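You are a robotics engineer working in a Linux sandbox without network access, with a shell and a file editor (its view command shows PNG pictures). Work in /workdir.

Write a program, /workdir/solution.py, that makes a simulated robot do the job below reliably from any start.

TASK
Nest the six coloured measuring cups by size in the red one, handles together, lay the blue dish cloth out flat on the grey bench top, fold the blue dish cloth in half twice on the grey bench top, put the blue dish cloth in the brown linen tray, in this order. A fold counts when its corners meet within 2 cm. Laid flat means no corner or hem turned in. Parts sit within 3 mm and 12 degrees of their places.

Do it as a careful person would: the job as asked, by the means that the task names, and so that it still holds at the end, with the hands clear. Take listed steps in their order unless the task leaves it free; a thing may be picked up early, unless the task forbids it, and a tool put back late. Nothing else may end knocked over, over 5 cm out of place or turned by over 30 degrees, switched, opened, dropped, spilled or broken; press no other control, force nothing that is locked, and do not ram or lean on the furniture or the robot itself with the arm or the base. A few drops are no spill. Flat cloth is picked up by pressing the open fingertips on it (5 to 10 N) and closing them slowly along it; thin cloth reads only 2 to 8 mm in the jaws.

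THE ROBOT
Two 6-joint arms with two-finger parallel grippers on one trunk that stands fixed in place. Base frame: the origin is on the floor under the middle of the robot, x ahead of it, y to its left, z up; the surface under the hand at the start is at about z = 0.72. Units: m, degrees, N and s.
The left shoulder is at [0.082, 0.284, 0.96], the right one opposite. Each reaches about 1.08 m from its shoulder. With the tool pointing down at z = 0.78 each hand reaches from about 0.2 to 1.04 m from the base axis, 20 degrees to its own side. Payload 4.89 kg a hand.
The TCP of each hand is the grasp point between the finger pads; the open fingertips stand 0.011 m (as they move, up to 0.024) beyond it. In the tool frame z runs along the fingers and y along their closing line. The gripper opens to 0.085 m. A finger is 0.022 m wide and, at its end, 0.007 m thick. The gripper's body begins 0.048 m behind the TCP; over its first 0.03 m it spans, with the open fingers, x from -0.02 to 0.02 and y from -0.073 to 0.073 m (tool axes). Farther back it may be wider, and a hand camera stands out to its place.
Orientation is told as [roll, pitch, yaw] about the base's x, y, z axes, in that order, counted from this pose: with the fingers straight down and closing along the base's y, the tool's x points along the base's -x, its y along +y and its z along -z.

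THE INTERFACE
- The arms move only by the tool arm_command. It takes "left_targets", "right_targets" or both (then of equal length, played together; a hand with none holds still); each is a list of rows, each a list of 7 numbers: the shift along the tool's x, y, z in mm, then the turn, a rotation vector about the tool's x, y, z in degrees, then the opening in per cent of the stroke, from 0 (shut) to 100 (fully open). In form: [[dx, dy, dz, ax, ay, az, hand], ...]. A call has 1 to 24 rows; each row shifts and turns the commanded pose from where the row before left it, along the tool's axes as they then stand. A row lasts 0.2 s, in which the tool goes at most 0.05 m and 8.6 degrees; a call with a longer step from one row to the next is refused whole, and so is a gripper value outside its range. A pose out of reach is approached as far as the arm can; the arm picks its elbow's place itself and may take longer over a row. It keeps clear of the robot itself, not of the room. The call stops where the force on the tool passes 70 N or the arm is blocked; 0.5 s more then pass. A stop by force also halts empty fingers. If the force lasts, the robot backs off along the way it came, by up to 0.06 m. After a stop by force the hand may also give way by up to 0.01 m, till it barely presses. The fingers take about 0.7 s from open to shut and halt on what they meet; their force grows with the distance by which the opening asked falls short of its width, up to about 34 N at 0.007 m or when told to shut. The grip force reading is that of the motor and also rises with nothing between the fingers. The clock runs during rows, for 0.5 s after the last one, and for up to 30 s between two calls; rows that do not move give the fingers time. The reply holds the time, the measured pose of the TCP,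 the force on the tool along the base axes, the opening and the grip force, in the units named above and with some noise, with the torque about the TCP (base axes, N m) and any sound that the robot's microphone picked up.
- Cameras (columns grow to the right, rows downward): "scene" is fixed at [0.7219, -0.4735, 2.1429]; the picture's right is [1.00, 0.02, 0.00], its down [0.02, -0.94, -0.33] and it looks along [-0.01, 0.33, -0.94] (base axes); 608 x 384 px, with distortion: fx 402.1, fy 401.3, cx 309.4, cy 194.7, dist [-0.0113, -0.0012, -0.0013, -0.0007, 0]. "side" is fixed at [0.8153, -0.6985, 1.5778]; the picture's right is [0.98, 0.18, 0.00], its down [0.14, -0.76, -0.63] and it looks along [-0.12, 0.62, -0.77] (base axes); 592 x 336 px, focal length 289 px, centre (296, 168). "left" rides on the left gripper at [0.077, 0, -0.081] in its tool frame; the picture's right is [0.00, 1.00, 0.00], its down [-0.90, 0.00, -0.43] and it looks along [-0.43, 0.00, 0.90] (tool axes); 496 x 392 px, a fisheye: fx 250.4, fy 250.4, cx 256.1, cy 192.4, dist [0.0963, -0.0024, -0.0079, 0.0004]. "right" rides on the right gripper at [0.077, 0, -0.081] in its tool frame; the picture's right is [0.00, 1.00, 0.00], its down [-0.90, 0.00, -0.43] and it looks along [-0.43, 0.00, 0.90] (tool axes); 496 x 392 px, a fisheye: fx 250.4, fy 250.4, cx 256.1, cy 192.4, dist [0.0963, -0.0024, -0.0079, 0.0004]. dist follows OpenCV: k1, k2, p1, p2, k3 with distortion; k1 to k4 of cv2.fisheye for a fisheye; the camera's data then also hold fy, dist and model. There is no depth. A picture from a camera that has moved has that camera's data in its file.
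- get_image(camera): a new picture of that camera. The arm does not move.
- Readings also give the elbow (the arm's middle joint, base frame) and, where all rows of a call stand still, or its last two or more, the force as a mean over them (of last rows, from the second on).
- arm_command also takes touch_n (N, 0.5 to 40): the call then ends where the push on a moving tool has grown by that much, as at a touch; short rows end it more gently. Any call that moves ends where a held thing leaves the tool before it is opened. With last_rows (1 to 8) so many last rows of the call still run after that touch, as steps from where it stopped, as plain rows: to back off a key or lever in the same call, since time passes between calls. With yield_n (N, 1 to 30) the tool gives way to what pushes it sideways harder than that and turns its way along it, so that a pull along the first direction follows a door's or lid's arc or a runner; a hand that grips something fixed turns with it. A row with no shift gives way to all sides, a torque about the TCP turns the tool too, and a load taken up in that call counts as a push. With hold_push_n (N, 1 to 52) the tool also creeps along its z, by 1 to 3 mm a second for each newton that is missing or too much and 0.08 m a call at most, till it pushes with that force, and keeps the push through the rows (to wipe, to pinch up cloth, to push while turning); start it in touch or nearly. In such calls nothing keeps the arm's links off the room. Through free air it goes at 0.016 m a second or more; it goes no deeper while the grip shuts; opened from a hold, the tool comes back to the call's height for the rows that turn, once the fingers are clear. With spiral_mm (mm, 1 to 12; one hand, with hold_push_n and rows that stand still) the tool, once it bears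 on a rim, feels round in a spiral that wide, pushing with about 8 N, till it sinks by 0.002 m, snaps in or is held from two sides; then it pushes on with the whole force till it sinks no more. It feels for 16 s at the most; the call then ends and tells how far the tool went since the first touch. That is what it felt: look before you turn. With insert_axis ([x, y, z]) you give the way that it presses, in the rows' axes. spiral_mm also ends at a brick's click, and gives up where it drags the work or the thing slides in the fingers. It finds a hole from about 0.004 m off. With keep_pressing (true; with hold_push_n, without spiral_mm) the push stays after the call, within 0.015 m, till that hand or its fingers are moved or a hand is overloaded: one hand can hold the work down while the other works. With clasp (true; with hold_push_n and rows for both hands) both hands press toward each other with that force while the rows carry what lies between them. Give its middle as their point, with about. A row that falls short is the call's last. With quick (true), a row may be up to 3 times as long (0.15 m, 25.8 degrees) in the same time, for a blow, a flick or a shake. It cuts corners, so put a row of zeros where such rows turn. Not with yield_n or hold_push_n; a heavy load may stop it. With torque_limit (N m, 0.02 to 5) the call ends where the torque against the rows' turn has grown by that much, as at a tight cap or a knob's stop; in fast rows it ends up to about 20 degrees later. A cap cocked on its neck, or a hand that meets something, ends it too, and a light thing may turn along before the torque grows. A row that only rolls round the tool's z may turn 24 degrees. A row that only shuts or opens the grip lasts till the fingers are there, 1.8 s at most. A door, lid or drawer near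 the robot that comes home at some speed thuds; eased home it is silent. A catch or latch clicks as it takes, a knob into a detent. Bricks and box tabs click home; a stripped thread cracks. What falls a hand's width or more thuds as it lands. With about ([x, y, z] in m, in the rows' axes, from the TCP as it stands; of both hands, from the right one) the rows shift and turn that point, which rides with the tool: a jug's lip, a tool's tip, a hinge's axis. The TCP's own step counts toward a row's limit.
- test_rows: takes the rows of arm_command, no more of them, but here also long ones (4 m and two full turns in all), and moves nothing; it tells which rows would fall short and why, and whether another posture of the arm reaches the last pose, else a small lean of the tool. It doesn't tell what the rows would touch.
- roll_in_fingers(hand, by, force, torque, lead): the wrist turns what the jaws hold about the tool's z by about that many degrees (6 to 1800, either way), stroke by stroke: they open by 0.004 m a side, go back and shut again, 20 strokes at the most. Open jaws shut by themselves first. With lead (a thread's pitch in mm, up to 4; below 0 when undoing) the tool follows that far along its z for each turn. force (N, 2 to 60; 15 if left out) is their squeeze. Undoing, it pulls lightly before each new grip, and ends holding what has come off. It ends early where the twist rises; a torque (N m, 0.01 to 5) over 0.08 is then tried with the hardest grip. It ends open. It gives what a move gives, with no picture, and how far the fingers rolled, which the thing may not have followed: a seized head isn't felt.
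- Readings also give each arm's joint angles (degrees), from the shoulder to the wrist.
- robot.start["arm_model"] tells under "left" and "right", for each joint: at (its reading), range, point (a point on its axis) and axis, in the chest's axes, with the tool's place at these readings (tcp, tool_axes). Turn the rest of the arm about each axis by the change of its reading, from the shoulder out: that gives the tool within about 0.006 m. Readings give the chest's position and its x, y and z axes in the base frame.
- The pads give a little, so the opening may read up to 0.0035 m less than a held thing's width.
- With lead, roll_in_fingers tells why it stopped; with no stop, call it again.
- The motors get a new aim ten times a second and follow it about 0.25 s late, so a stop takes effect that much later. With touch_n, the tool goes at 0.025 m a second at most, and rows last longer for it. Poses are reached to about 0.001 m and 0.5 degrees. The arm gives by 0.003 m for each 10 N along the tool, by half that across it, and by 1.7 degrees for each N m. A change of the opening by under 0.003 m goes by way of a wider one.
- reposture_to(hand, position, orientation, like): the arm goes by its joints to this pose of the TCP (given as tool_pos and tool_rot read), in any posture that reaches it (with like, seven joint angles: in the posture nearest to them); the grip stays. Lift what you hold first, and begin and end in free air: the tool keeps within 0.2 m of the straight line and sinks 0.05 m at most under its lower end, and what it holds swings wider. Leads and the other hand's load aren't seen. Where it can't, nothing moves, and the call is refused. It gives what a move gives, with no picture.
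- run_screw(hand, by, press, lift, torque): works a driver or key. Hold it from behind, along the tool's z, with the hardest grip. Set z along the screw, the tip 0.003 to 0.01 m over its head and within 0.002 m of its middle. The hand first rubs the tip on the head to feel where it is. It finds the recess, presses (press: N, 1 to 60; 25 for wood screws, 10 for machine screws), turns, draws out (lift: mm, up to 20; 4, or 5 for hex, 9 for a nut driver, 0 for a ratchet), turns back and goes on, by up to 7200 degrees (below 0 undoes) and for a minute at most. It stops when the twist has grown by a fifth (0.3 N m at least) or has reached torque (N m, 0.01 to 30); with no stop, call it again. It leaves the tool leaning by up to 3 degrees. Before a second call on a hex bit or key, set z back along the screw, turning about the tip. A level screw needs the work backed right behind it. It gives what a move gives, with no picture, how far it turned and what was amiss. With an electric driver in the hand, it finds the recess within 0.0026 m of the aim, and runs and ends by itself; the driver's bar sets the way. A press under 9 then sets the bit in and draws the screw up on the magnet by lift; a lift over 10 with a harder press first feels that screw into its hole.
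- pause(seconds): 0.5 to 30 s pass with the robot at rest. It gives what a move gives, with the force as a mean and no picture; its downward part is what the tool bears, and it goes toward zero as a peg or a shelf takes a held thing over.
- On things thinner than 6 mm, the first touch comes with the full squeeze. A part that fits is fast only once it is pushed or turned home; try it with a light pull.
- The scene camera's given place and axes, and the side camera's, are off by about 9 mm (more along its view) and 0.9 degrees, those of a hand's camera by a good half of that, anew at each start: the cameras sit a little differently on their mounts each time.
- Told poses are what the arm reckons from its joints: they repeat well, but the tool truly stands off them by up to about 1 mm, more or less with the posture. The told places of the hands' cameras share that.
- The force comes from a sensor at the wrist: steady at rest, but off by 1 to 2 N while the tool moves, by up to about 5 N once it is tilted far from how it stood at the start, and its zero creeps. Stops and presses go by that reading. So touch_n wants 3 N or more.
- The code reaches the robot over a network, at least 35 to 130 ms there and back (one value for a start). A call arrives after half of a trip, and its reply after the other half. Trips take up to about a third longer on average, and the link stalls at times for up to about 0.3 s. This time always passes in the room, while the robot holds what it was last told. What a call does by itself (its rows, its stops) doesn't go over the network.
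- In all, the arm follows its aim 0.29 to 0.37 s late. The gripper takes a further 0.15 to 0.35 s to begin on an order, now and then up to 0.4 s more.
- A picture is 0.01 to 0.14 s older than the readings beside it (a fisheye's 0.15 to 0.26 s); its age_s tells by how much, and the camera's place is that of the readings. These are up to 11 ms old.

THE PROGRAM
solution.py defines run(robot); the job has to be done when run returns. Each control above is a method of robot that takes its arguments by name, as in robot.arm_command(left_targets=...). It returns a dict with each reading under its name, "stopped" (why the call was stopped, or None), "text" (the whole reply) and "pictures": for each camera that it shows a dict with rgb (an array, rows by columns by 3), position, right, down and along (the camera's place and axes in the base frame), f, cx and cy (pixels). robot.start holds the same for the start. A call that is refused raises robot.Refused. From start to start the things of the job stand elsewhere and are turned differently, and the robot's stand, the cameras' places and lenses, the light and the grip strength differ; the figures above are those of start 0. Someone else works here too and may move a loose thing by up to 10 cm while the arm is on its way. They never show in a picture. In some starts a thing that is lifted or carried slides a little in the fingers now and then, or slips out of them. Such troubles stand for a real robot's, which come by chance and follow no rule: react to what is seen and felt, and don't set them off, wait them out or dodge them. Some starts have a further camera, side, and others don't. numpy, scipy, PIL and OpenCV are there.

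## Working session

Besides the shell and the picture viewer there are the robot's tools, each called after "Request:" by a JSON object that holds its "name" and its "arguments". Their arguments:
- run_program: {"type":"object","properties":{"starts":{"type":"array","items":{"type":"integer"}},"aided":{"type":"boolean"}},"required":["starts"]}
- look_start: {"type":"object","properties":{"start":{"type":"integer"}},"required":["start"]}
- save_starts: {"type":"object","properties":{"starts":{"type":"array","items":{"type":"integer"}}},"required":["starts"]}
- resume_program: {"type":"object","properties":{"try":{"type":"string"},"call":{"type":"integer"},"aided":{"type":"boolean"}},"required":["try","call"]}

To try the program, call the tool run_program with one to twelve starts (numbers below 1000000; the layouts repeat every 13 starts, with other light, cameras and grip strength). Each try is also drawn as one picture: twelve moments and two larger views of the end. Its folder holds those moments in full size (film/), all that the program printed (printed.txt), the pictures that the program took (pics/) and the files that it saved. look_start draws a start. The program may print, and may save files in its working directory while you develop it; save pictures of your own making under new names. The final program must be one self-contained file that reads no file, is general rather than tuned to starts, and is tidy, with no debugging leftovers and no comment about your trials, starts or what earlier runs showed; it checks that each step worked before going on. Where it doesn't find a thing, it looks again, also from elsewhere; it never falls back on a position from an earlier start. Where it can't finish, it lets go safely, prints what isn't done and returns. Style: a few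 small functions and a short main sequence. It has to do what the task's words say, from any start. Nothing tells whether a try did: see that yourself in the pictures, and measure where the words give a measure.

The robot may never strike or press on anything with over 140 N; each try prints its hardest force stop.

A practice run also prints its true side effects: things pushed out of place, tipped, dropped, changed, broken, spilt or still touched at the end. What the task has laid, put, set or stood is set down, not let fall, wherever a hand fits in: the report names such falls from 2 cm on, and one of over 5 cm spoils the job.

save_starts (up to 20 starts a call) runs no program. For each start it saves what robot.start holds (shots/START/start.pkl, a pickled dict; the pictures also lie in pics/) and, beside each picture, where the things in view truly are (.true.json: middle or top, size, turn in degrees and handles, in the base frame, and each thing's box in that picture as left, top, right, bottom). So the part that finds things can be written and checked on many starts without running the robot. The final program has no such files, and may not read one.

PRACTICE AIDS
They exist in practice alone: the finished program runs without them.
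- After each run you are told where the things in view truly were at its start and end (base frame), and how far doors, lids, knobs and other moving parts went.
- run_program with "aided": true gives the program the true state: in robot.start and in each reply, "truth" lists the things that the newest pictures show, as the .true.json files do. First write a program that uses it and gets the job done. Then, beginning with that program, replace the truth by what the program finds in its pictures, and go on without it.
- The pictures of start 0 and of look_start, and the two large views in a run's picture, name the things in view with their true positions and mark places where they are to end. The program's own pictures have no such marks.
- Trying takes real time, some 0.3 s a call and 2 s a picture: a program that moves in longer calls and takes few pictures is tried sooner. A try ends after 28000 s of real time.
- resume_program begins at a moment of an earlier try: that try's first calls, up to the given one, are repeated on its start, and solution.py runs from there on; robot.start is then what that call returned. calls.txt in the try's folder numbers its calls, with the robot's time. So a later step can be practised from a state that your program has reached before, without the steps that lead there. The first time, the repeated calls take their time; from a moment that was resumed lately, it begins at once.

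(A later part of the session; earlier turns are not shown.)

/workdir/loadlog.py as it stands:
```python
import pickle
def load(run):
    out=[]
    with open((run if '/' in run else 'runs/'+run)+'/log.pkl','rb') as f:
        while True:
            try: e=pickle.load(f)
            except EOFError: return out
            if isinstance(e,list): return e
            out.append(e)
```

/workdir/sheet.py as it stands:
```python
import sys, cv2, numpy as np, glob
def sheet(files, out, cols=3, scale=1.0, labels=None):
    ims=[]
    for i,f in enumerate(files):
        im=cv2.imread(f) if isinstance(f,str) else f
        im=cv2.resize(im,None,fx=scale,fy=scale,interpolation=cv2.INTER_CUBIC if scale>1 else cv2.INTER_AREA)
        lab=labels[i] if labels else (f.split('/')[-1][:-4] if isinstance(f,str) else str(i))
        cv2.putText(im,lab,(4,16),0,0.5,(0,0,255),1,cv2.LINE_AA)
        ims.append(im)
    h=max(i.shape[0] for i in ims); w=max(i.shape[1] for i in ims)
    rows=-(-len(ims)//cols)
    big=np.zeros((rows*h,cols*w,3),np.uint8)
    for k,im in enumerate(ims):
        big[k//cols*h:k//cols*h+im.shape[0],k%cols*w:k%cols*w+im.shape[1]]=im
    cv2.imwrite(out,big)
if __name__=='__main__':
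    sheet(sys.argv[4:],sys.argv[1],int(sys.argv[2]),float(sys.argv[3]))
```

```bash
cd /workdir && cat src/cloth_do.py src/cloth_see.py
```

```text
# A pinch: where the fingers meet, the way from the outer to the inner finger, the gap to start from and, for a
# pinch that closes along a hem, the way that the cloth lies. A hold is two pinches with the cloth's length between.
Grip = namedtuple("Grip", "pos inward gap body")
Hold = namedtuple("Hold", "grips length worth hem")
ALONG, OUT, IN = 0, 1, -1              # two hands close along their line, or across it with the cameras out or in
CORNER_GAP, HEM_GAP = 0.05, 0.044
P = dict(a=0.012, b=0.012, gap=0.042, force=7, rows=8, taut=0.015, wider=0.004, rforce=6, inset=0.029, gap1=0.05, gap2=0.083, force2=12)


def tip_pose(place, rot, gap):
    """The TCP's position with the fingertips' lowest edge at a place."""
    return place + 0.011 * abs(rot[2, 0]) * UP - tip_reach(gap) * rot[:, 2]


def reached(hand, place, rot, gap):
    """The waypoint that has the fingertips at a place, leaning forward as far as the arm needs."""
    for angle in range(0, 61, 2):
        tilted = turn([0, 1, 0], -angle) @ rot
        if stretch(hand, tip_pose(place, tilted, gap), tilted) < FULL_STRETCH:
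            break
    return tip_pose(place, tilted, gap), tilted, gap


def pair(middle, yaw, span, facing, lean=0.0, gap=0.0, splay=18):
    """A waypoint for each hand, with the fingertips that far apart on a line across the heading yaw."""
    ahead, side = heading(yaw), heading(yaw + 90)
    splay = np.clip((0.22 - span) * 155, 0, splay) * abs(facing)
    return {h: reached(h, middle + OUTWARD[h] * span / 2 * side,
                       turn(side, -lean) @ turn(ahead, -OUTWARD[h] * splay) @ down(yaw - 90 * OUTWARD[h] * facing), gap)
            for h in HANDS}


def swing(start, yaw, end, span, facing, lean=0.0, gap=0.0):
    """The waypoints that take a pair from start, where it is turned by yaw, to end, where it is square to the bench."""
    return [pair(start + (end - start) * t, yaw * (1 - t), span, facing, lean * t * t, gap)
            for t in np.linspace(0, 1, 3 + int(abs(yaw) / 12))]


def together(points, hands=HANDS):
    return {h: [p[h] for p in points] for h in hands}


def holding(rig):
    """The hands that are shut on something as thin as the cloth."""
    return [h for h in HANDS if rig.gap[h] < 0.001 and 0.0006 < rig.width(h) < 0.012]


def shifted(rig, hand, shift):
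    """The waypoint that far from where a hand is, leaned as far as the arm needs."""
    pos = rig.pos(hand) + shift
    return pos, leaned(hand, pos, rig.rot(hand)), None


def carry(rig, points, step, hands=HANDS):
    """Takes the cloth through these waypoints; tells whether the hands still have it."""
    return not rig.move(together(points, hands), step=step) and holding(rig) == list(hands)


def let_go(rig):
    """Opens the fingers and takes both hands up."""
    rig.move({h: [(None, None, HEM_GAP), *STILL, shifted(rig, h, 0.09 * UP)] for h in HANDS}, step=0.03)


def corner_grip(corner, hem):
    along, body = corner.hems[hem], corner.hems[1 - hem]
    return Grip(corner.pos + (P['a'] + P['gap']) * along + P['b'] * body, along, P['gap'], body)


def edge_grip(place, inward):
    return Grip(place + P['inset'] * inward, inward, HEM_GAP, None)


def start_of(grip):
    """Where a pinch begins: a corner is drawn in towards the inner finger, which stays in place."""
    return grip.pos - grip.inward * grip.gap / 2 * (grip.body is not None)


def corner_holds(corners):
    """Holds on two corners that are the ends of one hem."""
    for (a, b), hem in itertools.product(itertools.combinations(corners, 2), (0, 1)):
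        way, span = unit(b.pos - a.pos), np.linalg.norm(b.pos - a.pos)
        if (0.27 < span < SIDE + 0.015 and min(a.hems[hem] @ way, -b.hems[hem] @ way) > 0.8
                and a.hems[1 - hem] @ b.hems[1 - hem] > 0.5 and (a.kind == b.kind) == (hem == 0)):
            yield Hold((corner_grip(a, hem), corner_grip(b, hem)), SIDE - 2 * (P['a'] + P['gap']) + P['taut'],
                       4 + 10 * (min(a.fit, 0.95) + min(b.fit, 0.95) - 1.9) + 25 * min(span - 0.315, 0), None)


def hem_holds(top, corners):
    """Holds on a corner and on a place farther along one of its hems."""
    for corner, hem in itertools.product(corners, (0, 1)):
        first = edge_grip(corner.pos + (P['inset'] - 0.015) * corner.hems[hem], corner.hems[1 - hem])
        for length, spot in trace_hem(top, corner, hem):
            yield Hold((first, edge_grip(spot.pos, spot.hems[1 - hem])), min(length - 0.02, 0.28),
                       1.2 + 6 * np.linalg.norm(spot.pos - corner.pos) + 14 * min(corner.fit - 0.95, 0), hem)


def tip_holds(top, corners):
    """Holds on two places where the outline sticks out."""
    tips = [(edge_grip(place, inward), 1.05 - bluntness) for place, inward, bluntness in find_tips(top)]
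    tips += [(edge_grip(c.pos, unit(c.hems.sum(axis=0))), c.fit) for c in corners]
    for (a, first), (b, second) in itertools.combinations(tips, 2):
        span = np.linalg.norm(a.pos - b.pos)
        yield Hold((a, b), 0.28, (first + second) / 2 + 3 * min(span, 0.24) - 4 * max(span - SIDE, 0), None)


def pinch_axes(hand, grip, yaw, bench):
    """The tool axes near a yaw with which a hand can make this pinch, the most upright first."""
    rot = down(yaw + wrap(2 * (bearing(grip.inward) + 90 - yaw)) / 2)
    for lean in (0, 8, -8, 16, -16, 24, -24):
        tilted = turn(grip.inward, lean) @ rot
        pos = tip_pose(start_of(grip), tilted, grip.gap)
        if reaches(hand, pos + 0.04 * UP, tilted) and bench.room(pos, tilted, grip.gap) > 0:
            yield abs(lean), (pos, tilted, grip.gap)


def plan_pinches(grips, yaw, facing, bench):
    """The poses from which both hands make their pinches, or None if they can't."""
    options = [list(pinch_axes(h, grips[h], yaw - 60 * OUTWARD[h] * facing, bench)) for h in HANDS]
    for left, right in sorted(itertools.product(*options), key=lambda both: both[0][0] + both[1][0]):
        poses = {"left": left[1], "right": right[1]}
        if room_between(poses) > 0.004:
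            return poses


Plan = namedtuple("Plan", "hold grips poses middle yaw span facing away")


def choose_plan(holds, bench, missed=(), last_hem=None, flip=False):
    """The most promising hold that the arms can take, rather not on the last hem or where pinches have missed."""
    ways = []
    for hold in holds:
        for left, right in itertools.permutations(hold.grips):
            yaw = wrap(bearing(left.pos - right.pos) - 90)
            behind = (left.inward + right.inward if left.body is None else left.body) @ heading(yaw) < 0
            again = (sum(np.linalg.norm(grip.pos - place) < 0.025 for grip in hold.grips for place in missed)
                     + (hold.hem is not None and hold.hem == last_hem))
            if abs(yaw) < 110 and np.linalg.norm(left.pos - right.pos) > 0.12 and not (flip and behind):
                ways.append((hold.worth + 0.3 * behind - abs(yaw) / 500 - 0.4 * again, hold, left, right, yaw, behind))
    for _, hold, left, right, yaw, behind in sorted(ways, key=lambda way: -way[0]):
        grips, facing = {"left": left, "right": right}, OUT if left.body is None else ALONG
        middle, span = (left.pos + right.pos) / 2, min(np.linalg.norm(left.pos - right.pos), hold.length)
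        poses = plan_pinches(grips, yaw, facing, bench)
        if poses and all(room_between(lifted) > 0 and all(reaches(h, *lifted[h][:2]) for h in HANDS)
                         for lifted in swing(middle + 0.18 * UP, yaw, bench.at(middle[0], 0.3), span, facing)):
            return Plan(hold, grips, poses, middle, yaw, span, facing, behind or facing == OUT)


def come_down(rig, poses):
    """Brings the open fingertips from above to just over these poses."""
    high = {h: (pos + 0.12 * UP, leaned(h, pos + 0.12 * UP, rot), gap) for h, (pos, rot, gap) in poses.items()}
    rig.move(together([high, *[{h: (pos + z * UP, rot, gap) for h, (pos, rot, gap) in poses.items()} for z in (0.04, 0.006)]], poses))


def pinch(rig, shifts, force=7):
    """Presses the open fingertips on the cloth and closes them, shifting each hand that far; tells whether all caught it."""
    n = P['rows']
    rig.move({h: STILL * 3 + [(rig.pos(h) + shift * np.clip((i - 1) / n, 0, 1), None, rig.gap[h] * max(1 - i / n, 0))
                              for i in range(1, n + 2)] + STILL * 2 for h, shift in shifts.items()}, hold_push_n=force)
    say('pinch', {h: (rig.width(h), round(rig.pos(h)[2], 4)) for h in shifts}, rig.now['time_s'], rig.now['stopped'])
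    REC['w'] = [rig.width(h) for h in HANDS]
    if holding(rig) == list(shifts):
        pressed = {h: [(rig.pos(h) + 0.004 * UP, None, None)] for h in shifts}
        rig.move({h: [shifted(rig, h, 0.05 * UP)] + STILL for h in shifts}, step=0.02)
        REC['w2'] = [rig.width(h) for h in HANDS]
        if holding(rig) == list(shifts):
            return True
        rig.move(pressed)
    return False


def turn_in(rig, middle, yaw, facing, gap):
    """Takes both hands high over a place, and turns them there like a pair with that yaw."""
    over = middle + 0.2 * UP
    rig.move(together(swing(over, yaw, over + 0.05 * UP, 0.3, facing, gap=gap)[::-1]))


def pull_taut(rig, span, most):
    """Parts the hands until the cloth between them is taut; gives their distance."""
    if span < most - 0.005:
        before = rig.pos("left")[1] - rig.pos("right")[1]
        stopped = rig.move({h: [(rig.pos(h) + [0, OUTWARD[h] * (most - span) / 2, 0], None, None)] for h in HANDS},
                           step=0.003, touch_n=3)
        span += rig.pos("left")[1] - rig.pos("right")[1] - before - 0.012 * bool(stopped)
        say('taut', span, stopped)
    return span


def spread_open(rig):
    """Opens the pinches while pressing lightly, so that the outer fingers smooth the corners out."""
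    gap, side = P['gap'] + P['wider'], unit(level(rig.pos("left") - rig.pos("right")))
    rig.move({h: STILL * 2 + [(rig.pos(h) + side * OUTWARD[h] * gap / 2 * min((i - 1) / 6, 1), None, gap * min(i / 6, 1))
                              for i in range(1, 8)] for h in HANDS}, hold_push_n=P['rforce'])
    rig.move({h: [shifted(rig, h, 0.09 * UP)] for h in HANDS})


def laying_path(plan, edge):
    """The x and height of the hands on the way from where the cloth hangs free to where it lies."""
    if plan.facing != ALONG:
        return [(edge + 0.08, 0.42), (edge - 0.05, 0.42), (edge - 0.05, 0.25), (edge + 0.12, 0.13), (edge + 0.39, 0.02)]
    if plan.away:
        far = max(edge + 0.335, 0.84)
        return [(edge + 0.05, 0.37), (edge - 0.04, 0.36), (edge - 0.04, 0.27), (edge + 0.12, 0.19), (far - 0.06, 0.05), (far, 0.006)]
    near = max(edge + 0.03, 0.5)
    return [(near + 0.38, 0.37), (near + 0.38, 0.34), (near + 0.08, 0.08), (near, 0.006)]


def haul(rig, bench):
    """Lets the cloth hang from the hand that has it, draws it out along the lane and lets it go."""
    for _ in range(3):
        if hands := holding(rig):
            rig.move({h: [shifted(rig, h, 0.1 * UP)] + ([] if h in hands else [(PARK[h], down(), HEM_GAP)]) for h in HANDS})
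            span = np.linalg.norm(rig.pos("left") - rig.pos("right")) * (len(hands) - 1)
            path = ((0.06, 0.46), (0.2, 0.2), (0.46, 0.02))
            if carry(rig, [pair(bench.at(bench.edge + x, height), 0, span, OUT) for x, height in path], 0.04, hands):
                break
    let_go(rig)


def lay(rig, bench, plan):
    """Spans the pinched cloth between the hands, lets it hang and lays it along the lane; tells whether they kept it."""
    aside = (0.28 - plan.hold.length) / 2 * plan.facing * (1 if plan.grips["left"] is plan.hold.grips[0] else -1)
    path = [bench.at(*point) + [0, aside, 0] for point in laying_path(plan, bench.edge)]
    if not carry(rig, swing(plan.middle + 0.18 * UP, plan.yaw, path[0], plan.span - 0.005, plan.facing), 0.04):
        return False
    span = pull_taut(rig, plan.span - 0.005, plan.hold.length)
    return holding(rig) == list(HANDS) and carry(rig, [pair(point, 0, span, plan.facing) for point in path[1:]], 0.035)


def open_further(rig, bench, plan):
    """Carries out a plan; gives the places where pinches missed and those where the cloth was let go."""
    turn_in(rig, plan.middle, plan.yaw, plan.facing, HEM_GAP)
    come_down(rig, plan.poses)
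    if pinch(rig, {h: grip.pos - start_of(grip) for h, grip in plan.grips.items()}) and not lay(rig, bench, plan):
        haul(rig, bench)
        return [], []
    missed = [grip.pos for h, grip in plan.grips.items() if h not in holding(rig)]
    released = [level(rig.pos(h) + 0.024 * rig.rot(h)[:, 2]) + BENCH_Z * UP for h in HANDS if not missed]
    REC['done'] = not missed
    spread_open(rig) if plan.facing == ALONG else let_go(rig)
    return missed, released


def fetch(rig, bench, top, missed):
    """Takes the cloth with one hand, by a tip or else by its middle, and hauls it into the lane; gives where that missed."""
    middle = top.body[np.linalg.norm(top.body - top.body.mean(axis=0), axis=1).argmin()]
    grips = [edge_grip(place, inward) for place, inward, _ in find_tips(top)] + [Grip(middle, heading(yaw), 0.07, None) for yaw in (0, 90)]
    grips.sort(key=lambda grip: sum(np.linalg.norm(grip.pos - place) < 0.025 for place in missed))
    for grip, hand in itertools.product(grips, HANDS[::-1]):
        for _, pose in pinch_axes(hand, grip, -60 * OUTWARD[hand], bench):
            rig.move({h: [(PARK[h], down(), HEM_GAP)] for h in HANDS})
            come_down(rig, {hand: pose})
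            caught = pinch(rig, {hand: np.zeros(3)})
            say('FETCH', hand, grip.pos, caught)
            haul(rig, bench)
            return [] if caught else [grip.pos]
    raise Stuck("the cloth lies where no hand gets at it")


def open_ring(top, corners):
    """The four corners, in their order round the cloth, if it lies about open; else None."""
    if len(corners) >= 4 and top.area > 0.935 * SIDE ** 2:
        middle = np.mean([corner.pos for corner in corners[:4]], axis=0)
        ring = sorted(corners[:4], key=lambda corner: bearing(corner.pos - middle))
        if shortest_side(ring)[0] > SIDE - 0.036:
            return ring


def shortest_side(ring):
    return min(((np.linalg.norm(a.pos - b.pos), a, b) for a, b in zip(ring, ring[1:] + ring)), key=lambda side: side[0])


def sweep(rig, bench, corner):
    """Brushes outward just over a corner with shut fingers, which turns back a tip that lies curled on top."""
    inward, hand = unit(corner.hems.sum(axis=0)), HANDS[int(corner.pos[1] < bench.lane)]
    for _, (pos, rot, gap) in pinch_axes(hand, Grip(corner.pos, inward, 0.0, None), -45 * OUTWARD[hand], bench):
        rig.move({h: [(PARK[h], down(), None)] for h in HANDS})
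        come_down(rig, {hand: (pos + 0.045 * inward, rot, gap)})
        rig.move({hand: [(pos + 0.045 * inward + 0.002 * UP, None, None), (pos + 0.002 * UP, None, None)]}, step=0.006)
        rig.move({hand: STILL * 5}, hold_push_n=5)
        return let_go(rig)


def smooth(rig, bench, length, a, b):
    """Presses on two corners and draws them apart, which takes the waves out of the hem between them."""
    grips = []
    for corner, way in ((a, unit(b.pos - a.pos)), (b, unit(a.pos - b.pos))):
        body = corner.hems[np.abs(corner.hems @ way).argmin()]
        grips.append(Grip(corner.pos + 0.018 * way + 0.016 * body, way, 0.0, body))
    if plan := choose_plan([Hold(grips, 0.3, 0, None)], bench):
        turn_in(rig, plan.middle, plan.yaw, ALONG, 0.0)
        come_down(rig, plan.poses)
        rig.move({h: STILL * 4 + [(rig.pos(h) - (SIDE + 0.008 - length) / 2 * grip.inward, None, None)] + STILL
                  for h, grip in plan.grips.items()}, step=0.003, hold_push_n=5)
        say('smooth', length, rig.force('left'), rig.force('right'))
        let_go(rig)
        turn_in(rig, plan.middle, 0, ALONG, HEM_GAP)


def touch_up(rig, bench, ring):
    """Looks closely at the corners, sweeps curled tips and smooths short hems; gives the corners and the tucked ones."""
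    swept, smoothed = [], 0
    while True:
        looks = [closer_corner(rig.look(HANDS[int(c.pos[1] < bench.lane)], c.pos + 0.02 * c.hems.sum(axis=0), 0.25), c) for c in ring]
        ring = [corner for corner, _ in looks]
        closed(rig, looks)
        curled = [i for i, (_, notch) in enumerate(looks) if notch > 0.0052 and i not in swept]
        tucked = [corner.pos for corner, notch in looks if notch > 0.0082]
        if not curled and (tucked or smoothed == 3 or shortest_side(ring)[0] > SIDE - 0.009):
            return ring, tucked
        for i in curled:
            sweep(rig, bench, ring[i])
            swept.append(i)
        if not curled:
            smooth(rig, bench, *shortest_side(ring))
            smoothed += 1


def lay_flat(rig, bench):
    """Hangs and lays the cloth, by ever better holds, till it lies flat; gives its corners."""
    missed, released, hem = [], [], None
    for _ in range(20):
        top = see_cloth(rig, bench, bench.at(bench.edge + 0.22))
        corners, tucked, plan = find_corners(top), [], None
        record(rig, top, corners)
        if ring := open_ring(top, corners):
            shown(top, corners, None, 'open')
            ring, tucked = touch_up(rig, bench, ring)
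            if not tucked and shortest_side(ring)[0] > SIDE - 0.012:
                return ring
            top = see_cloth(rig, bench, top.body.mean(axis=0))
            corners = find_corners(top)
        # A hem that has just been let go of may lie rolled over, and its fold then looks like the hem itself.
        corners = [c._replace(fit=c.fit - 0.05 * any(np.linalg.norm(c.pos - p) < 0.1 for p in released)) for c in corners]
        holds = list(hem_holds(top, corners))
        if tucked:                     # a tip under the cloth can be swept once the cloth is turned over
            plan = choose_plan([h for h in holds if all(np.linalg.norm(g.pos - tucked[0]) > 0.25 for g in h.grips)], bench, flip=True)
        plan = plan or choose_plan([*corner_holds(corners), *holds, *tip_holds(top, corners)], bench, missed, hem)
        shown(top, corners, plan, 'p')
        failed, released = open_further(rig, bench, plan) if plan else (fetch(rig, bench, top, missed), [])
        plan and recorded(plan)
        missed, hem = (missed + failed, hem) if failed else ([], plan and plan.hold.hem)
    raise Stuck("the cloth isn't laid flat")


SIDE = 0.333                           # the cloth's side
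PERIOD, WHITE_HEM = 0.0393, 0.01       # of its stripes; the one along a hem is white, the opposite one blue
CELL = 0.002                           # grain of the top views
HEM_STEP = 0.015
Spot = namedtuple("Spot", "pos hems kind fit")         # on the cloth's outline; hems: along the stripes, then across them


def stripes(across):
    """How blue the cloth is at this distance from the hem that has a blue stripe."""
    return np.clip((0.0128 - np.abs((across + 0.0042 + PERIOD / 2) % PERIOD - PERIOD / 2)) / 0.004 + 0.5, 0, 1)


def blueness(rgb):
    """From 0 to 1 for each pixel: how much it has the blue of the cloth."""
    logs = np.log(rgb.astype(np.float32) + 6)
    logs -= np.median(logs[::4, ::4].reshape(-1, 3) - logs[::4, ::4, 1].reshape(-1, 1), axis=0)
    tint = np.minimum(logs[..., 2] - logs[..., 0], 3.0 * (logs[..., 1] - logs[..., 0]))
    return np.clip((cv2.GaussianBlur(tint, (0, 0), 0.5) - 0.15) / 0.42, 0, 1)


def disc(radius):
    size = 2 * int(round(radius / CELL)) + 1
    return cv2.getStructuringElement(cv2.MORPH_ELLIPSE, (size, size))


class TopView:
    """The cloth as seen from straight above, on a grid round a point of the bench."""

    def __init__(self, view, middle, reach=0.32):
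        count = int(reach / CELL)
        self.origin = np.asarray(middle, float) - [count * CELL, count * CELL, 0]
        self.points = self.place(np.stack(np.mgrid[:2 * count + 1, :2 * count + 1], -1))
        blue = view.sample(self.points, blueness(view.rgb))
        solid = cv2.morphologyEx((blue > 0.6).astype(np.uint8), cv2.MORPH_OPEN, np.ones((2, 2), np.uint8))
        labels, count = ndimage.label(cv2.morphologyEx(solid, cv2.MORPH_CLOSE, disc(0.014)))
        sizes = np.bincount(labels.ravel(), minlength=2)[1:]
        self.mask = ndimage.binary_fill_holes(labels == 1 + sizes.argmax())
        self.blue = blue * cv2.dilate(self.mask.astype(np.uint8), disc(0.024))
        self.soft = cv2.GaussianBlur(self.blue, (0, 0), 0.6)
        self.area = self.mask.sum() * CELL ** 2
        self.body = self.points[self.mask]

    def place(self, cells):
        cells = np.asarray(cells, float)
        return self.origin + np.concatenate([cells * CELL, np.zeros_like(cells[..., :1])], -1)

    def at(self, points, image):
        return value_at(image, (np.asarray(points) - self.origin)[..., 1::-1] / CELL)


def weave(along, across, kind):
    """How blue the flat cloth is at these distances from the two hems of a corner."""
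    inside = ramp(np.minimum(along, SIDE - along), 0.004) * ramp(np.minimum(across, SIDE - across), 0.004)
    return inside * stripes(SIDE - across if kind else across)


def corner_window(along, across):
    near = (np.minimum(along, across) > -0.028) & (np.maximum(along, across) < 0.075) & (along + across < 0.095)
    return near * (0.4 + (np.hypot(along, across) < 0.04))


def fit_patch(top, spot, run, window):
    """Fits a spot that lies this far along and across the stripes from its corner; a fit of 1 is perfect."""
    along, across = np.meshgrid(*[np.arange(-0.027, 0.075, CELL)] * 2)
    weight = window(along, across)
    along, across, weight = (v[weight > 0] for v in (along, across, weight))
    blue = weave(along + run[0], across + run[1], spot.kind)

    def misfit(x):
        first, second = spot.hems @ turn(UP, -np.degrees(x[2]))
        return top.at(spot.pos + level(x) + along[:, None] * first + across[:, None] * second, top.soft) - blue

    x, left = solve(misfit, np.zeros(3), 0.5, (np.zeros(3), np.array([150.0, 150.0, 1.0])), rounds=6)
    return Spot(spot.pos + level(x), spot.hems @ turn(UP, -np.degrees(x[2])), spot.kind,
                1 - np.average(left ** 2, weights=weight) / 0.25)


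def trace_hem(top, corner, hem):
    """Follows one hem from a corner for as long as it lies open on the bench; gives (length, spot) pairs."""
    def window(*offsets):
        return (np.abs(offsets[hem]) < 0.02) * (np.abs(offsets[1 - hem] - 0.014) < 0.03)

    spot, trace, misses = corner, [], 0
    for length in np.arange(HEM_STEP, SIDE - 0.01, HEM_STEP):
        ahead = spot._replace(pos=spot.pos + HEM_STEP * spot.hems[hem])
        spot = fit_patch(top, ahead, np.eye(2)[hem] * length, window)
        if spot.fit > 0.84 and spot.hems[hem] @ ahead.hems[hem] > 0.96:
            trace.append((length, spot))
            misses = 0
        elif (misses := misses + 1) > 2:
            break
        else:
            spot = ahead
    return trace


def find_corners(top, least=0.8):
    """The corners that lie open on the bench, best first."""
    rows, cols = np.nonzero(top.mask)
    padded = np.pad(top.blue, 60)[rows.min():rows.max() + 121, cols.min():cols.max() + 121][::2, ::2]
    offsets = np.stack(np.mgrid[-22:23, -22:23], -1) * 2 * CELL
    scores, guesses = [], []
    for angle, kind, side in itertools.product(range(0, 360, 6), (0, 1), (90, -90)):
        hems = np.array([heading(angle), heading(angle + side)])
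        along, across = np.moveaxis(offsets @ hems[:, :2].T, 2, 0)
        blue, weight = weave(along, across, kind).astype(np.float32), corner_window(along, across).astype(np.float32)
        error = (cv2.matchTemplate(padded ** 2, weight, cv2.TM_CCORR) + np.sum(weight * blue ** 2)
                 - 2 * cv2.matchTemplate(padded, weight * blue, cv2.TM_CCORR))
        scores.append(1 - error / weight.sum() / 0.25)
        guesses.append((hems, kind, 0))
    best, which = np.max(scores, axis=0), np.argmax(scores, axis=0)
    peaks = np.argwhere((best == ndimage.maximum_filter(best, 9)) & (best > least - 0.15))
    rough = [Spot(top.place(2 * cell + [rows.min() - 16, cols.min() - 16]), *guesses[which[tuple(cell)]]) for cell in peaks]
    corners = []
    for corner in sorted((fit_patch(top, spot, (0, 0), corner_window) for spot in rough), key=lambda c: -c.fit):
        if corner.fit > least and all(np.linalg.norm(corner.pos - c.pos) > 0.05 for c in corners):
            corners.append(corner)
    return corners


def find_tips(top):
    """The points where the cloth's outline sticks out, as (place, direction into the cloth, bluntness)."""
    outline = max(cv2.findContours(top.mask.astype(np.uint8), cv2.RETR_EXTERNAL, cv2.CHAIN_APPROX_NONE)[0], key=len)
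    cells = outline[:, 0, ::-1]
    window = disc(0.05).astype(np.float32)
    cover = cv2.filter2D(top.mask.astype(np.float32), -1, window / window.sum())[cells[:, 0], cells[:, 1]]
    tips = []
    for i in np.argsort(cover):
        place = top.place(cells[i])
        if cover[i] < 0.52 and all(np.linalg.norm(place - tip[0]) > 0.06 for tip in tips):
            near = top.body[np.linalg.norm(top.body - place, axis=1) < 0.055]
            tips.append((place, unit(near.mean(axis=0) - place), cover[i]))
    return tips


def closer_corner(view, corner):
    """A corner as a close look shows it, and how deep a notch there is in the blue at its tip."""
    def window(along, across):
        return (np.minimum(along, across) > -0.01) * (np.maximum(along, across) < 0.045) * (np.maximum(along, across) > 0.02)

    top = TopView(view, corner.pos, 0.12)
    for spot in find_corners(top, 0.72) if top.area > 0.002 else []:
        if np.linalg.norm(spot.pos - corner.pos) < 0.03 and spot.hems[0] @ corner.hems[0] > 0.9:
            spot = fit_patch(top, spot, (0, 0), window)
            offsets = np.stack(np.meshgrid(*[np.arange(-0.006, 0.03, 0.0005)] * 2), -1)
            blue = view.sample(spot.pos + (offsets + [0, WHITE_HEM * spot.kind]) @ spot.hems, blueness(view.rgb))
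            return spot, offsets.sum(axis=2).min(where=blue > 0.6, initial=0.03)
    return corner, 0.03


def see_cloth(rig, bench, aim):
    """A top view of the cloth, from over the place where it is expected or else from over where it shows."""
    detours = [bench.at(bench.edge + 0.2), bench.tray.middle, bench.at(bench.edge + 0.45), bench.cups]
    for _ in range(8):
        aim = level(aim) + (BENCH_Z + 0.001) * UP
        view = rig.look("right", aim - [0.02, 0, 0], 0.5)
        top = TopView(view, aim)
        if top.area > 0.06 * SIDE ** 2:
            middle = (top.body.min(axis=0) + top.body.max(axis=0)) / 2
            if np.linalg.norm(middle - aim) < 0.09:
                bench.update(Colours(view))
                return top
            aim = middle
        elif detours:
            aim = detours.pop(0)
    raise Stuck("the cloth is nowhere in sight")
```

```bash
cd /workdir && cat src/calib.py src/eyes.py src/bench.py; cat row.py zoom.py
```

```text
CAMERA_AT = np.array([0.077, 0.0, -0.081])
CAMERA_AXES = Rot.from_euler("xz", [-25.5, 90], degrees=True).as_matrix()
PAD_EDGES = [((11, 44.6, 8.9), (11, 48.6, 8.9), (0, 0, -1), 4),       # ends (mm, tool frame), inward, points
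             ((6, 42.75, 11.1), (-6, 42.75, 11.1), (0, 1, 0), 6),
             ((-9.6, 42.6, 4), (-9.7, 42.6, -20), (1, 0, 0), 10),
             ((11, 50, 7.5), (11, 50, 5.5), (0, -1, 0), 3)]


def mounted(pos, rot, mount):
    """Place and axes of a hand camera for a tool pose and the camera's offset on its mount."""
    return pos + rot @ (CAMERA_AT + mount[:3]), rot @ Rot.from_rotvec(mount[3:]).as_matrix() @ CAMERA_AXES


def value_at(image, uv):
    return ndimage.map_coordinates(image, [uv[..., 1], uv[..., 0]], order=1, mode="nearest")


def pad_outline():
    """Points on the outline of the open finger pads, with the directions along it and into the pad."""
    points, along, inward = [], [], []
    for side in (np.array([1, 1, 1]), np.array([1, -1, 1])):
        for a, b, inside, count in PAD_EDGES:
            points.append(np.linspace(a, b, count) * side / 1000)
            along.append(np.tile(unit(np.subtract(b, a)) * side, (count, 1)))
            inward.append(np.tile(inside * side, (count, 1)))
    return np.vstack(points), np.vstack(along), np.vstack(inward)


def edge_normals(view, points, along, inward):
    """Pixels of outline points, and the picture directions that lead outward across the outline."""
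    uv = view.pixels(points)
    tangent = view.pixels(points + 1e-4 * along) - uv
    normal = tangent[:, ::-1] * [1, -1] / np.maximum(np.linalg.norm(tangent, axis=1, keepdims=True), 1e-12)
    inside = view.pixels(points + 1e-4 * inward) - uv
    return uv, -normal * np.sign(np.sum(normal * inside, axis=1, keepdims=True))


def find_mount(picture):
    """A hand camera's offset on its mount (shift, turn) from where the open fingers show, and the misfit."""
    view = View(picture)
    light = cv2.GaussianBlur(view.rgb.max(axis=2).astype(np.float32), (0, 0), 0.8)
    pads = pad_outline()

    def outline(mount):
        view.pos, view.axes = mounted(np.zeros(3), np.eye(3), mount)
        return edge_normals(view, *pads)

    def contrast(mount):
        uv, normal = outline(mount)
        ratio = (value_at(light, uv + 2.5 * normal) + 5) / (value_at(light, uv - 2.5 * normal) + 5)
        return np.log(ratio).clip(-1, 0.7).sum()

    span = np.arange(-0.012, 0.0121, 0.0015)
    mount = max((np.array([x, y, 1.4 * z, 0, 0, 0]) for x in span for y in span for z in span[::2]), key=contrast)
    steps = np.arange(-4, 4.1, 0.25)
    for _ in range(4):
        uv, normal = outline(mount)
        slope = np.gradient(value_at(light, uv[:, None] + steps[:, None] * normal[:, None]), axis=1)
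        slope = np.maximum(slope - 0.5 * slope.max(axis=1, keepdims=True), 1e-9)
        seen = uv + normal * (slope @ steps / slope.sum(axis=1))[:, None]
        mount, left = solve(lambda m: np.sum((outline(m)[0] - seen) * normal, axis=1), mount, 0.4,
                            prior=(np.zeros(6), np.repeat([80.0, 100.0], 3)))
    return mount, np.mean(np.abs(left))


PARK = {"left": np.array([0.52, 0.40, 1.0]), "right": np.array([0.52, -0.40, 1.0])}
SIGHT = np.array([-0.14, 0.0, 0.99])   # the middle of what a hand camera sees past its fingers, in tool axes


def other(hand):
    return HANDS[hand == "left"]


class Rig(Arms):
    """The arms with their hand cameras."""

    def __init__(self, robot):
        super().__init__(robot)
        self.mount = {h: find_mount(robot.start["pictures"][h]) for h in HANDS}

    def view(self, hand):
        """A new picture of a hand's camera, placed by the best mount found so far."""
        picture = self.picture(hand)
        if self.mount[hand][1] > 0.22 and self.width(hand) > STROKE - 0.0003:
            self.mount[hand] = min(self.mount[hand], find_mount(picture), key=lambda found: found[1])
        view = View(picture)
        view.pos, view.axes = mounted(self.pos(hand), self.rot(hand), self.mount[hand][0])
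        return view

    def look(self, hand, target, distance, yaw=0.0, park=True):
        """Looks at a point from as straight above as the arm reaches; the other hand gets out of the way."""
        axis = np.cross(unit(level(target - ARM_BASE[hand])), UP)
        roll = wrist_roll(hand, target, down(yaw))
        yaw -= np.sign(roll) * max(abs(roll) - FULL_ROLL + 20, 0)
        for lean in range(0, 50, 2):
            rot = turn(axis, lean) @ down(yaw) @ turn([0, 1, 0], 8)
            pos = target - rot @ (distance * SIGHT + CAMERA_AT)
            if reaches(hand, pos, rot):
                break
        paths = {hand: [(pos, rot, None)] + STILL * 2}
        if park:
            paths[other(hand)] = [(PARK[other(hand)], down(), None)]
        self.move(paths)
        return self.view(hand)


BENCH_Z = 0.72
TRAY_SIDE, TRAY_WALL, TRAY_FLOOR = 0.22, 0.03, 0.005
BOARD_HALF, BOARD_HEIGHT = 0.17, 0.012
Tray = namedtuple("Tray", "middle yaw")


def bench_grid(xs, ys, height=0.0, cell=0.002):
    x, y = np.meshgrid(np.arange(*xs, cell), np.arange(*ys, cell), indexing="ij")
    return np.stack([x, y, np.full(x.shape, BENCH_Z + height)], axis=-1)


def find_edge(colours):
    """The x of the bench top's near edge, or None: a sharp step between two grey bands, all along the picture."""
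    grid = bench_grid((0.28, 0.68), (-0.42, 0.1))
    strips = np.log(cv2.blur(colours.view.sample(grid, colours.rgb), (15, 1)) + 1)
    grey = ndimage.minimum_filter1d(colours.view.sample(grid, (colours.vivid < 0.25).astype(np.float32)), 21, axis=0)
    bands = ndimage.median_filter(strips, (9, 1, 1))
    sharp = np.linalg.norm(strips[9:-5] - strips[5:-9], axis=2)
    lasting = np.linalg.norm(bands[14:] - bands[:-14], axis=2)
    clear = np.percentile(np.minimum(sharp, 1.2 * lasting) * grey[7:-7], 45, axis=1)
    return grid[7 + clear.argmax(), 0, 0] + 0.004 if clear.max() > 0.04 else None


def wooden_patches(colours, edge, height):
    """The brown patches on the bench, each as its points at that height."""
    grid = bench_grid((edge + 0.01, edge + 0.62), (-0.68, 0.55), height)
    brown = colours.view.sample(grid, colours.like(25, 26, 0.22).astype(np.float32)) > 0.5
    labels, count = ndimage.label(ndimage.binary_fill_holes(cv2.morphologyEx(brown.astype(np.uint8), cv2.MORPH_OPEN, np.ones((3, 3)))))
    return [grid[labels == label] for label in np.nonzero(np.bincount(labels.ravel()) > 4000)[0] if label]


def find_tray(colours, edge, limit):
    """The tray by its rim, right of y = limit, or None. The far sides count: the near ones show with their wall."""
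    for points in sorted(wooden_patches(colours, edge, TRAY_WALL), key=lambda patch: patch[:, 1].mean()):
        _, sides, angle = cv2.minAreaRect(points[:, :2].astype(np.float32))
        if points[:, 1].mean() < limit and all(-0.015 < side - TRAY_SIDE < 0.035 for side in sides):
            yaw = wrap(4 * angle) / 4
            middle = (BENCH_Z + TRAY_FLOOR) * UP
            for axis in (heading(yaw), heading(yaw + 90)):
                low, high = np.min(points @ axis), np.max(points @ axis)
                share = ramp(colours.view.pos @ axis - (low + high) / 2, 0.3)
                middle = middle + axis * (share * (low + TRAY_SIDE / 2) + (1 - share) * (high - TRAY_SIDE / 2))
            return Tray(middle, yaw)


def find_board(colours, edge, tray):
    """The middle of the board's side that faces the tray, or None."""
    for points in wooden_patches(colours, edge, 0):
        xs = np.unique(points[:, 0])
        if points[:, 1].min() > tray.middle[1] + TRAY_SIDE and xs[-1] - xs[0] > 1.8 * BOARD_HALF:
            ys = np.array([points[points[:, 0] == x, 1].min() for x in xs])
            return np.array([xs[0] + BOARD_HALF, np.percentile(ys, 25), BENCH_Z])


class Bench:
    """The bench top's near edge, the tray, and the lane for the cloth between the tray and the cups' board."""

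    def __init__(self, rig):
        self.edge = self.tray = self.board = self.nest = None
        edges = []
        for aim in ((0.47, -0.15), (0.56, -0.08), (0.51, 0.0), (0.6, -0.2), (0.45, -0.3), (0.7, -0.1)):
            colours = Colours(rig.look("right", np.array([*aim, BENCH_Z]), 0.5))
            if (edge := find_edge(colours)) and not self.edge:
                self.edge = next((known for known in edges if abs(known - edge) < 0.01), None)
                edges.append(edge)
            if self.edge and self.update(colours):
                return
        raise Stuck("the bench, its board and the tray can't be made out")

    def update(self, colours):
        """Takes over what this picture shows of the tray and the board; tells whether both are known."""
        self.tray = find_tray(colours, self.edge, 0 if self.board is None else self.board[1] - 0.1) or self.tray
        board = self.tray and find_board(colours, self.edge, self.tray)
        self.board = self.board if board is None else board
        return self.board is not None

    @property
    def cups(self):
        return self.board + [0.04, 0.2, 0.04]

    @property
    def lane(self):
        turned = np.radians(self.tray.yaw)
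        return (self.board[1] + self.tray.middle[1] + TRAY_SIDE / 2 * (np.cos(turned) + abs(np.sin(turned)))) / 2

    def at(self, x, height=0.0):
        return np.array([x, self.lane, BENCH_Z + height])

    def room(self, pos, rot, gap):
        """How clear a hand that closes at this pose is of the tray's wall, the cups and their board, and of the near edge."""
        fingers = np.vstack([finger_points(pos, rot, opening) for opening in np.linspace(0, gap, 6)])
        balls = np.r_[np.c_[fingers, np.zeros(len(fingers))], np.c_[pos + HAND_BALLS[2:, :3] @ rot.T, HAND_BALLS[2:, 3]]]
        off = np.abs((balls[:, :3] - self.tray.middle) @ turn(UP, self.tray.yaw))[:, :2].max(axis=1)
        tray = np.maximum(np.abs(off - TRAY_SIDE / 2 + 0.004) - 0.004, balls[:, 2] - BENCH_Z - TRAY_WALL)
        x, y, z = (balls[:, :3] - self.board).T
        board = np.max([np.abs(x) - BOARD_HALF, -y, z - BOARD_HEIGHT], axis=0)
        things = np.min([tray, board, cup_distance(self.nest, balls[:, :3]) - 0.005], axis=0)
        return min((things - balls[:, 3]).min(), fingers[::4, 0].min() - self.edge + 0.006)
"""row.py SCALE run idx... : logged pictures side by side -> view/a.png"""
import sys,pickle,cv2,numpy as np
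from sheet import sheet
from loadlog import load
L=load(sys.argv[2]); ims=[];labs=[]
for i in map(int,sys.argv[3:]):
    tag,cam,r=L[i]; im=r['pictures'][cam]['rgb'][:,:,::-1].astype(np.float32)
    if cam=='side': im=cv2.resize(im[20:270,90:406],(496,392),interpolation=cv2.INTER_CUBIC)
    ims.append(np.clip(im*min(2,235/np.percentile(im,99)),0,255).astype(np.uint8)); labs.append(f'#{i} {tag} {cam}')
s=float(sys.argv[1]); sheet(ims,'view/a.png',min(len(ims),int(1950/(496*s))),s,labs)
"""zoom.py OUT COLS SCALE run:idx[:x,y,reach] ... rectified pictures of logged views"""
import sys,pickle
from lib0 import *
from sheet import sheet
from loadlog import load
def logged(run,idx):
    tag,cam,r=load(run)[idx]
    v=View(r['pictures'][cam])
    if 'mount' in r:
        ro=r[cam+'_tool_rot']; v.pos,v.axes=mounted(np.array(r[cam+'_tool_pos']),down(ro[2],ro[1],ro[0]),r['mount'][0])
    return v,r
if __name__=='__main__':
    ims=[];labs=[]
    for a in sys.argv[4:]:
        p=a.split(':'); v,r=logged(p[0],int(p[1]))
        c=[t for t in r.get('truth',[]) if t['name']=='blue dish cloth']
        x,y,R=map(float,p[2].split(',')) if len(p)>2 else (*c[0]['centre'][:2],0.21)
        g=np.stack(np.meshgrid(np.arange(x-R,x+R,R/210),np.arange(y-R,y+R,R/210),indexing='ij'),-1)
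        im=v.sample(np.dstack([g,np.full(g.shape[:2],0.721)]))[:,:,::-1].copy()
        for k in (c[0]['own_corners'] if c else []): cv2.circle(im,(int((k[1]-y+R)*210/R),int((k[0]-x+R)*210/R)),3,(0,0,255),1)
        ims.append(im);labs.append(a)
    sheet(ims,sys.argv[1],int(sys.argv[2]),float(sys.argv[3]),labs)
```

```bash
cd /workdir && python - <<'E'
from loadlog import load
L=load('runs/037_start8')
for i,(t,c,r) in enumerate(L): print(i,t,c,r['time_s'])
E
python row.py 0.95 runs/037_start8 4 5 6 7 8 9 10 12; cat runs/037_start8/calls.txt | sed -n 40,80p | cut -c1-200
```

```text
0 view left 125.0
1 view right 125.0
2 view right 129.0
3 view right 129.0
4 view left 139.9
5 view left 144.2
6 view left 147.5
7 view right 152.4
8 view left 152.4
9 view left 156.5
10 view left 161.4
11 view right 165.2
12 view right 165.2
13 view right 182.1
14 view right 182.1
15 view left 190.3
16 view left 193.7
17 view right 198.6
18 view left 198.6
19 view left 202.4
40 117.0 s arm_command
41 120.4 s arm_command
42 120.5 s get_image
43 121.8 s pause
44 125.0 s arm_command
45 125.1 s get_image
46 125.5 s get_image
47 129.0 s arm_command
48 129.1 s get_image
49 129.5 s get_image
50 132.9 s arm_command
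51 134.7 s arm_command
52 138.5 s arm_command
53 139.9 s arm_command
54 140.0 s get_image
55 142.6 s arm_command
56 144.2 s arm_command
57 144.3 s get_image
58 147.5 s arm_command
59 147.6 s get_image
60 152.4 s arm_command
61 152.6 s get_image
62 152.7 s get_image
63 156.5 s arm_command
64 156.6 s get_image
65 161.4 s arm_command
66 161.6 s get_image
67 165.2 s arm_command
68 165.3 s get_image
69 165.5 s get_image
70 168.3 s arm_command
71 173.9 s arm_command
72 177.3 s arm_command
73 178.7 s arm_command
74 182.1 s arm_command
75 182.3 s get_image
76 182.5 s get_image
77 185.9 s arm_command
78 188.7 s arm_command
79 190.3 s arm_command
80 190.4 s get_image
```

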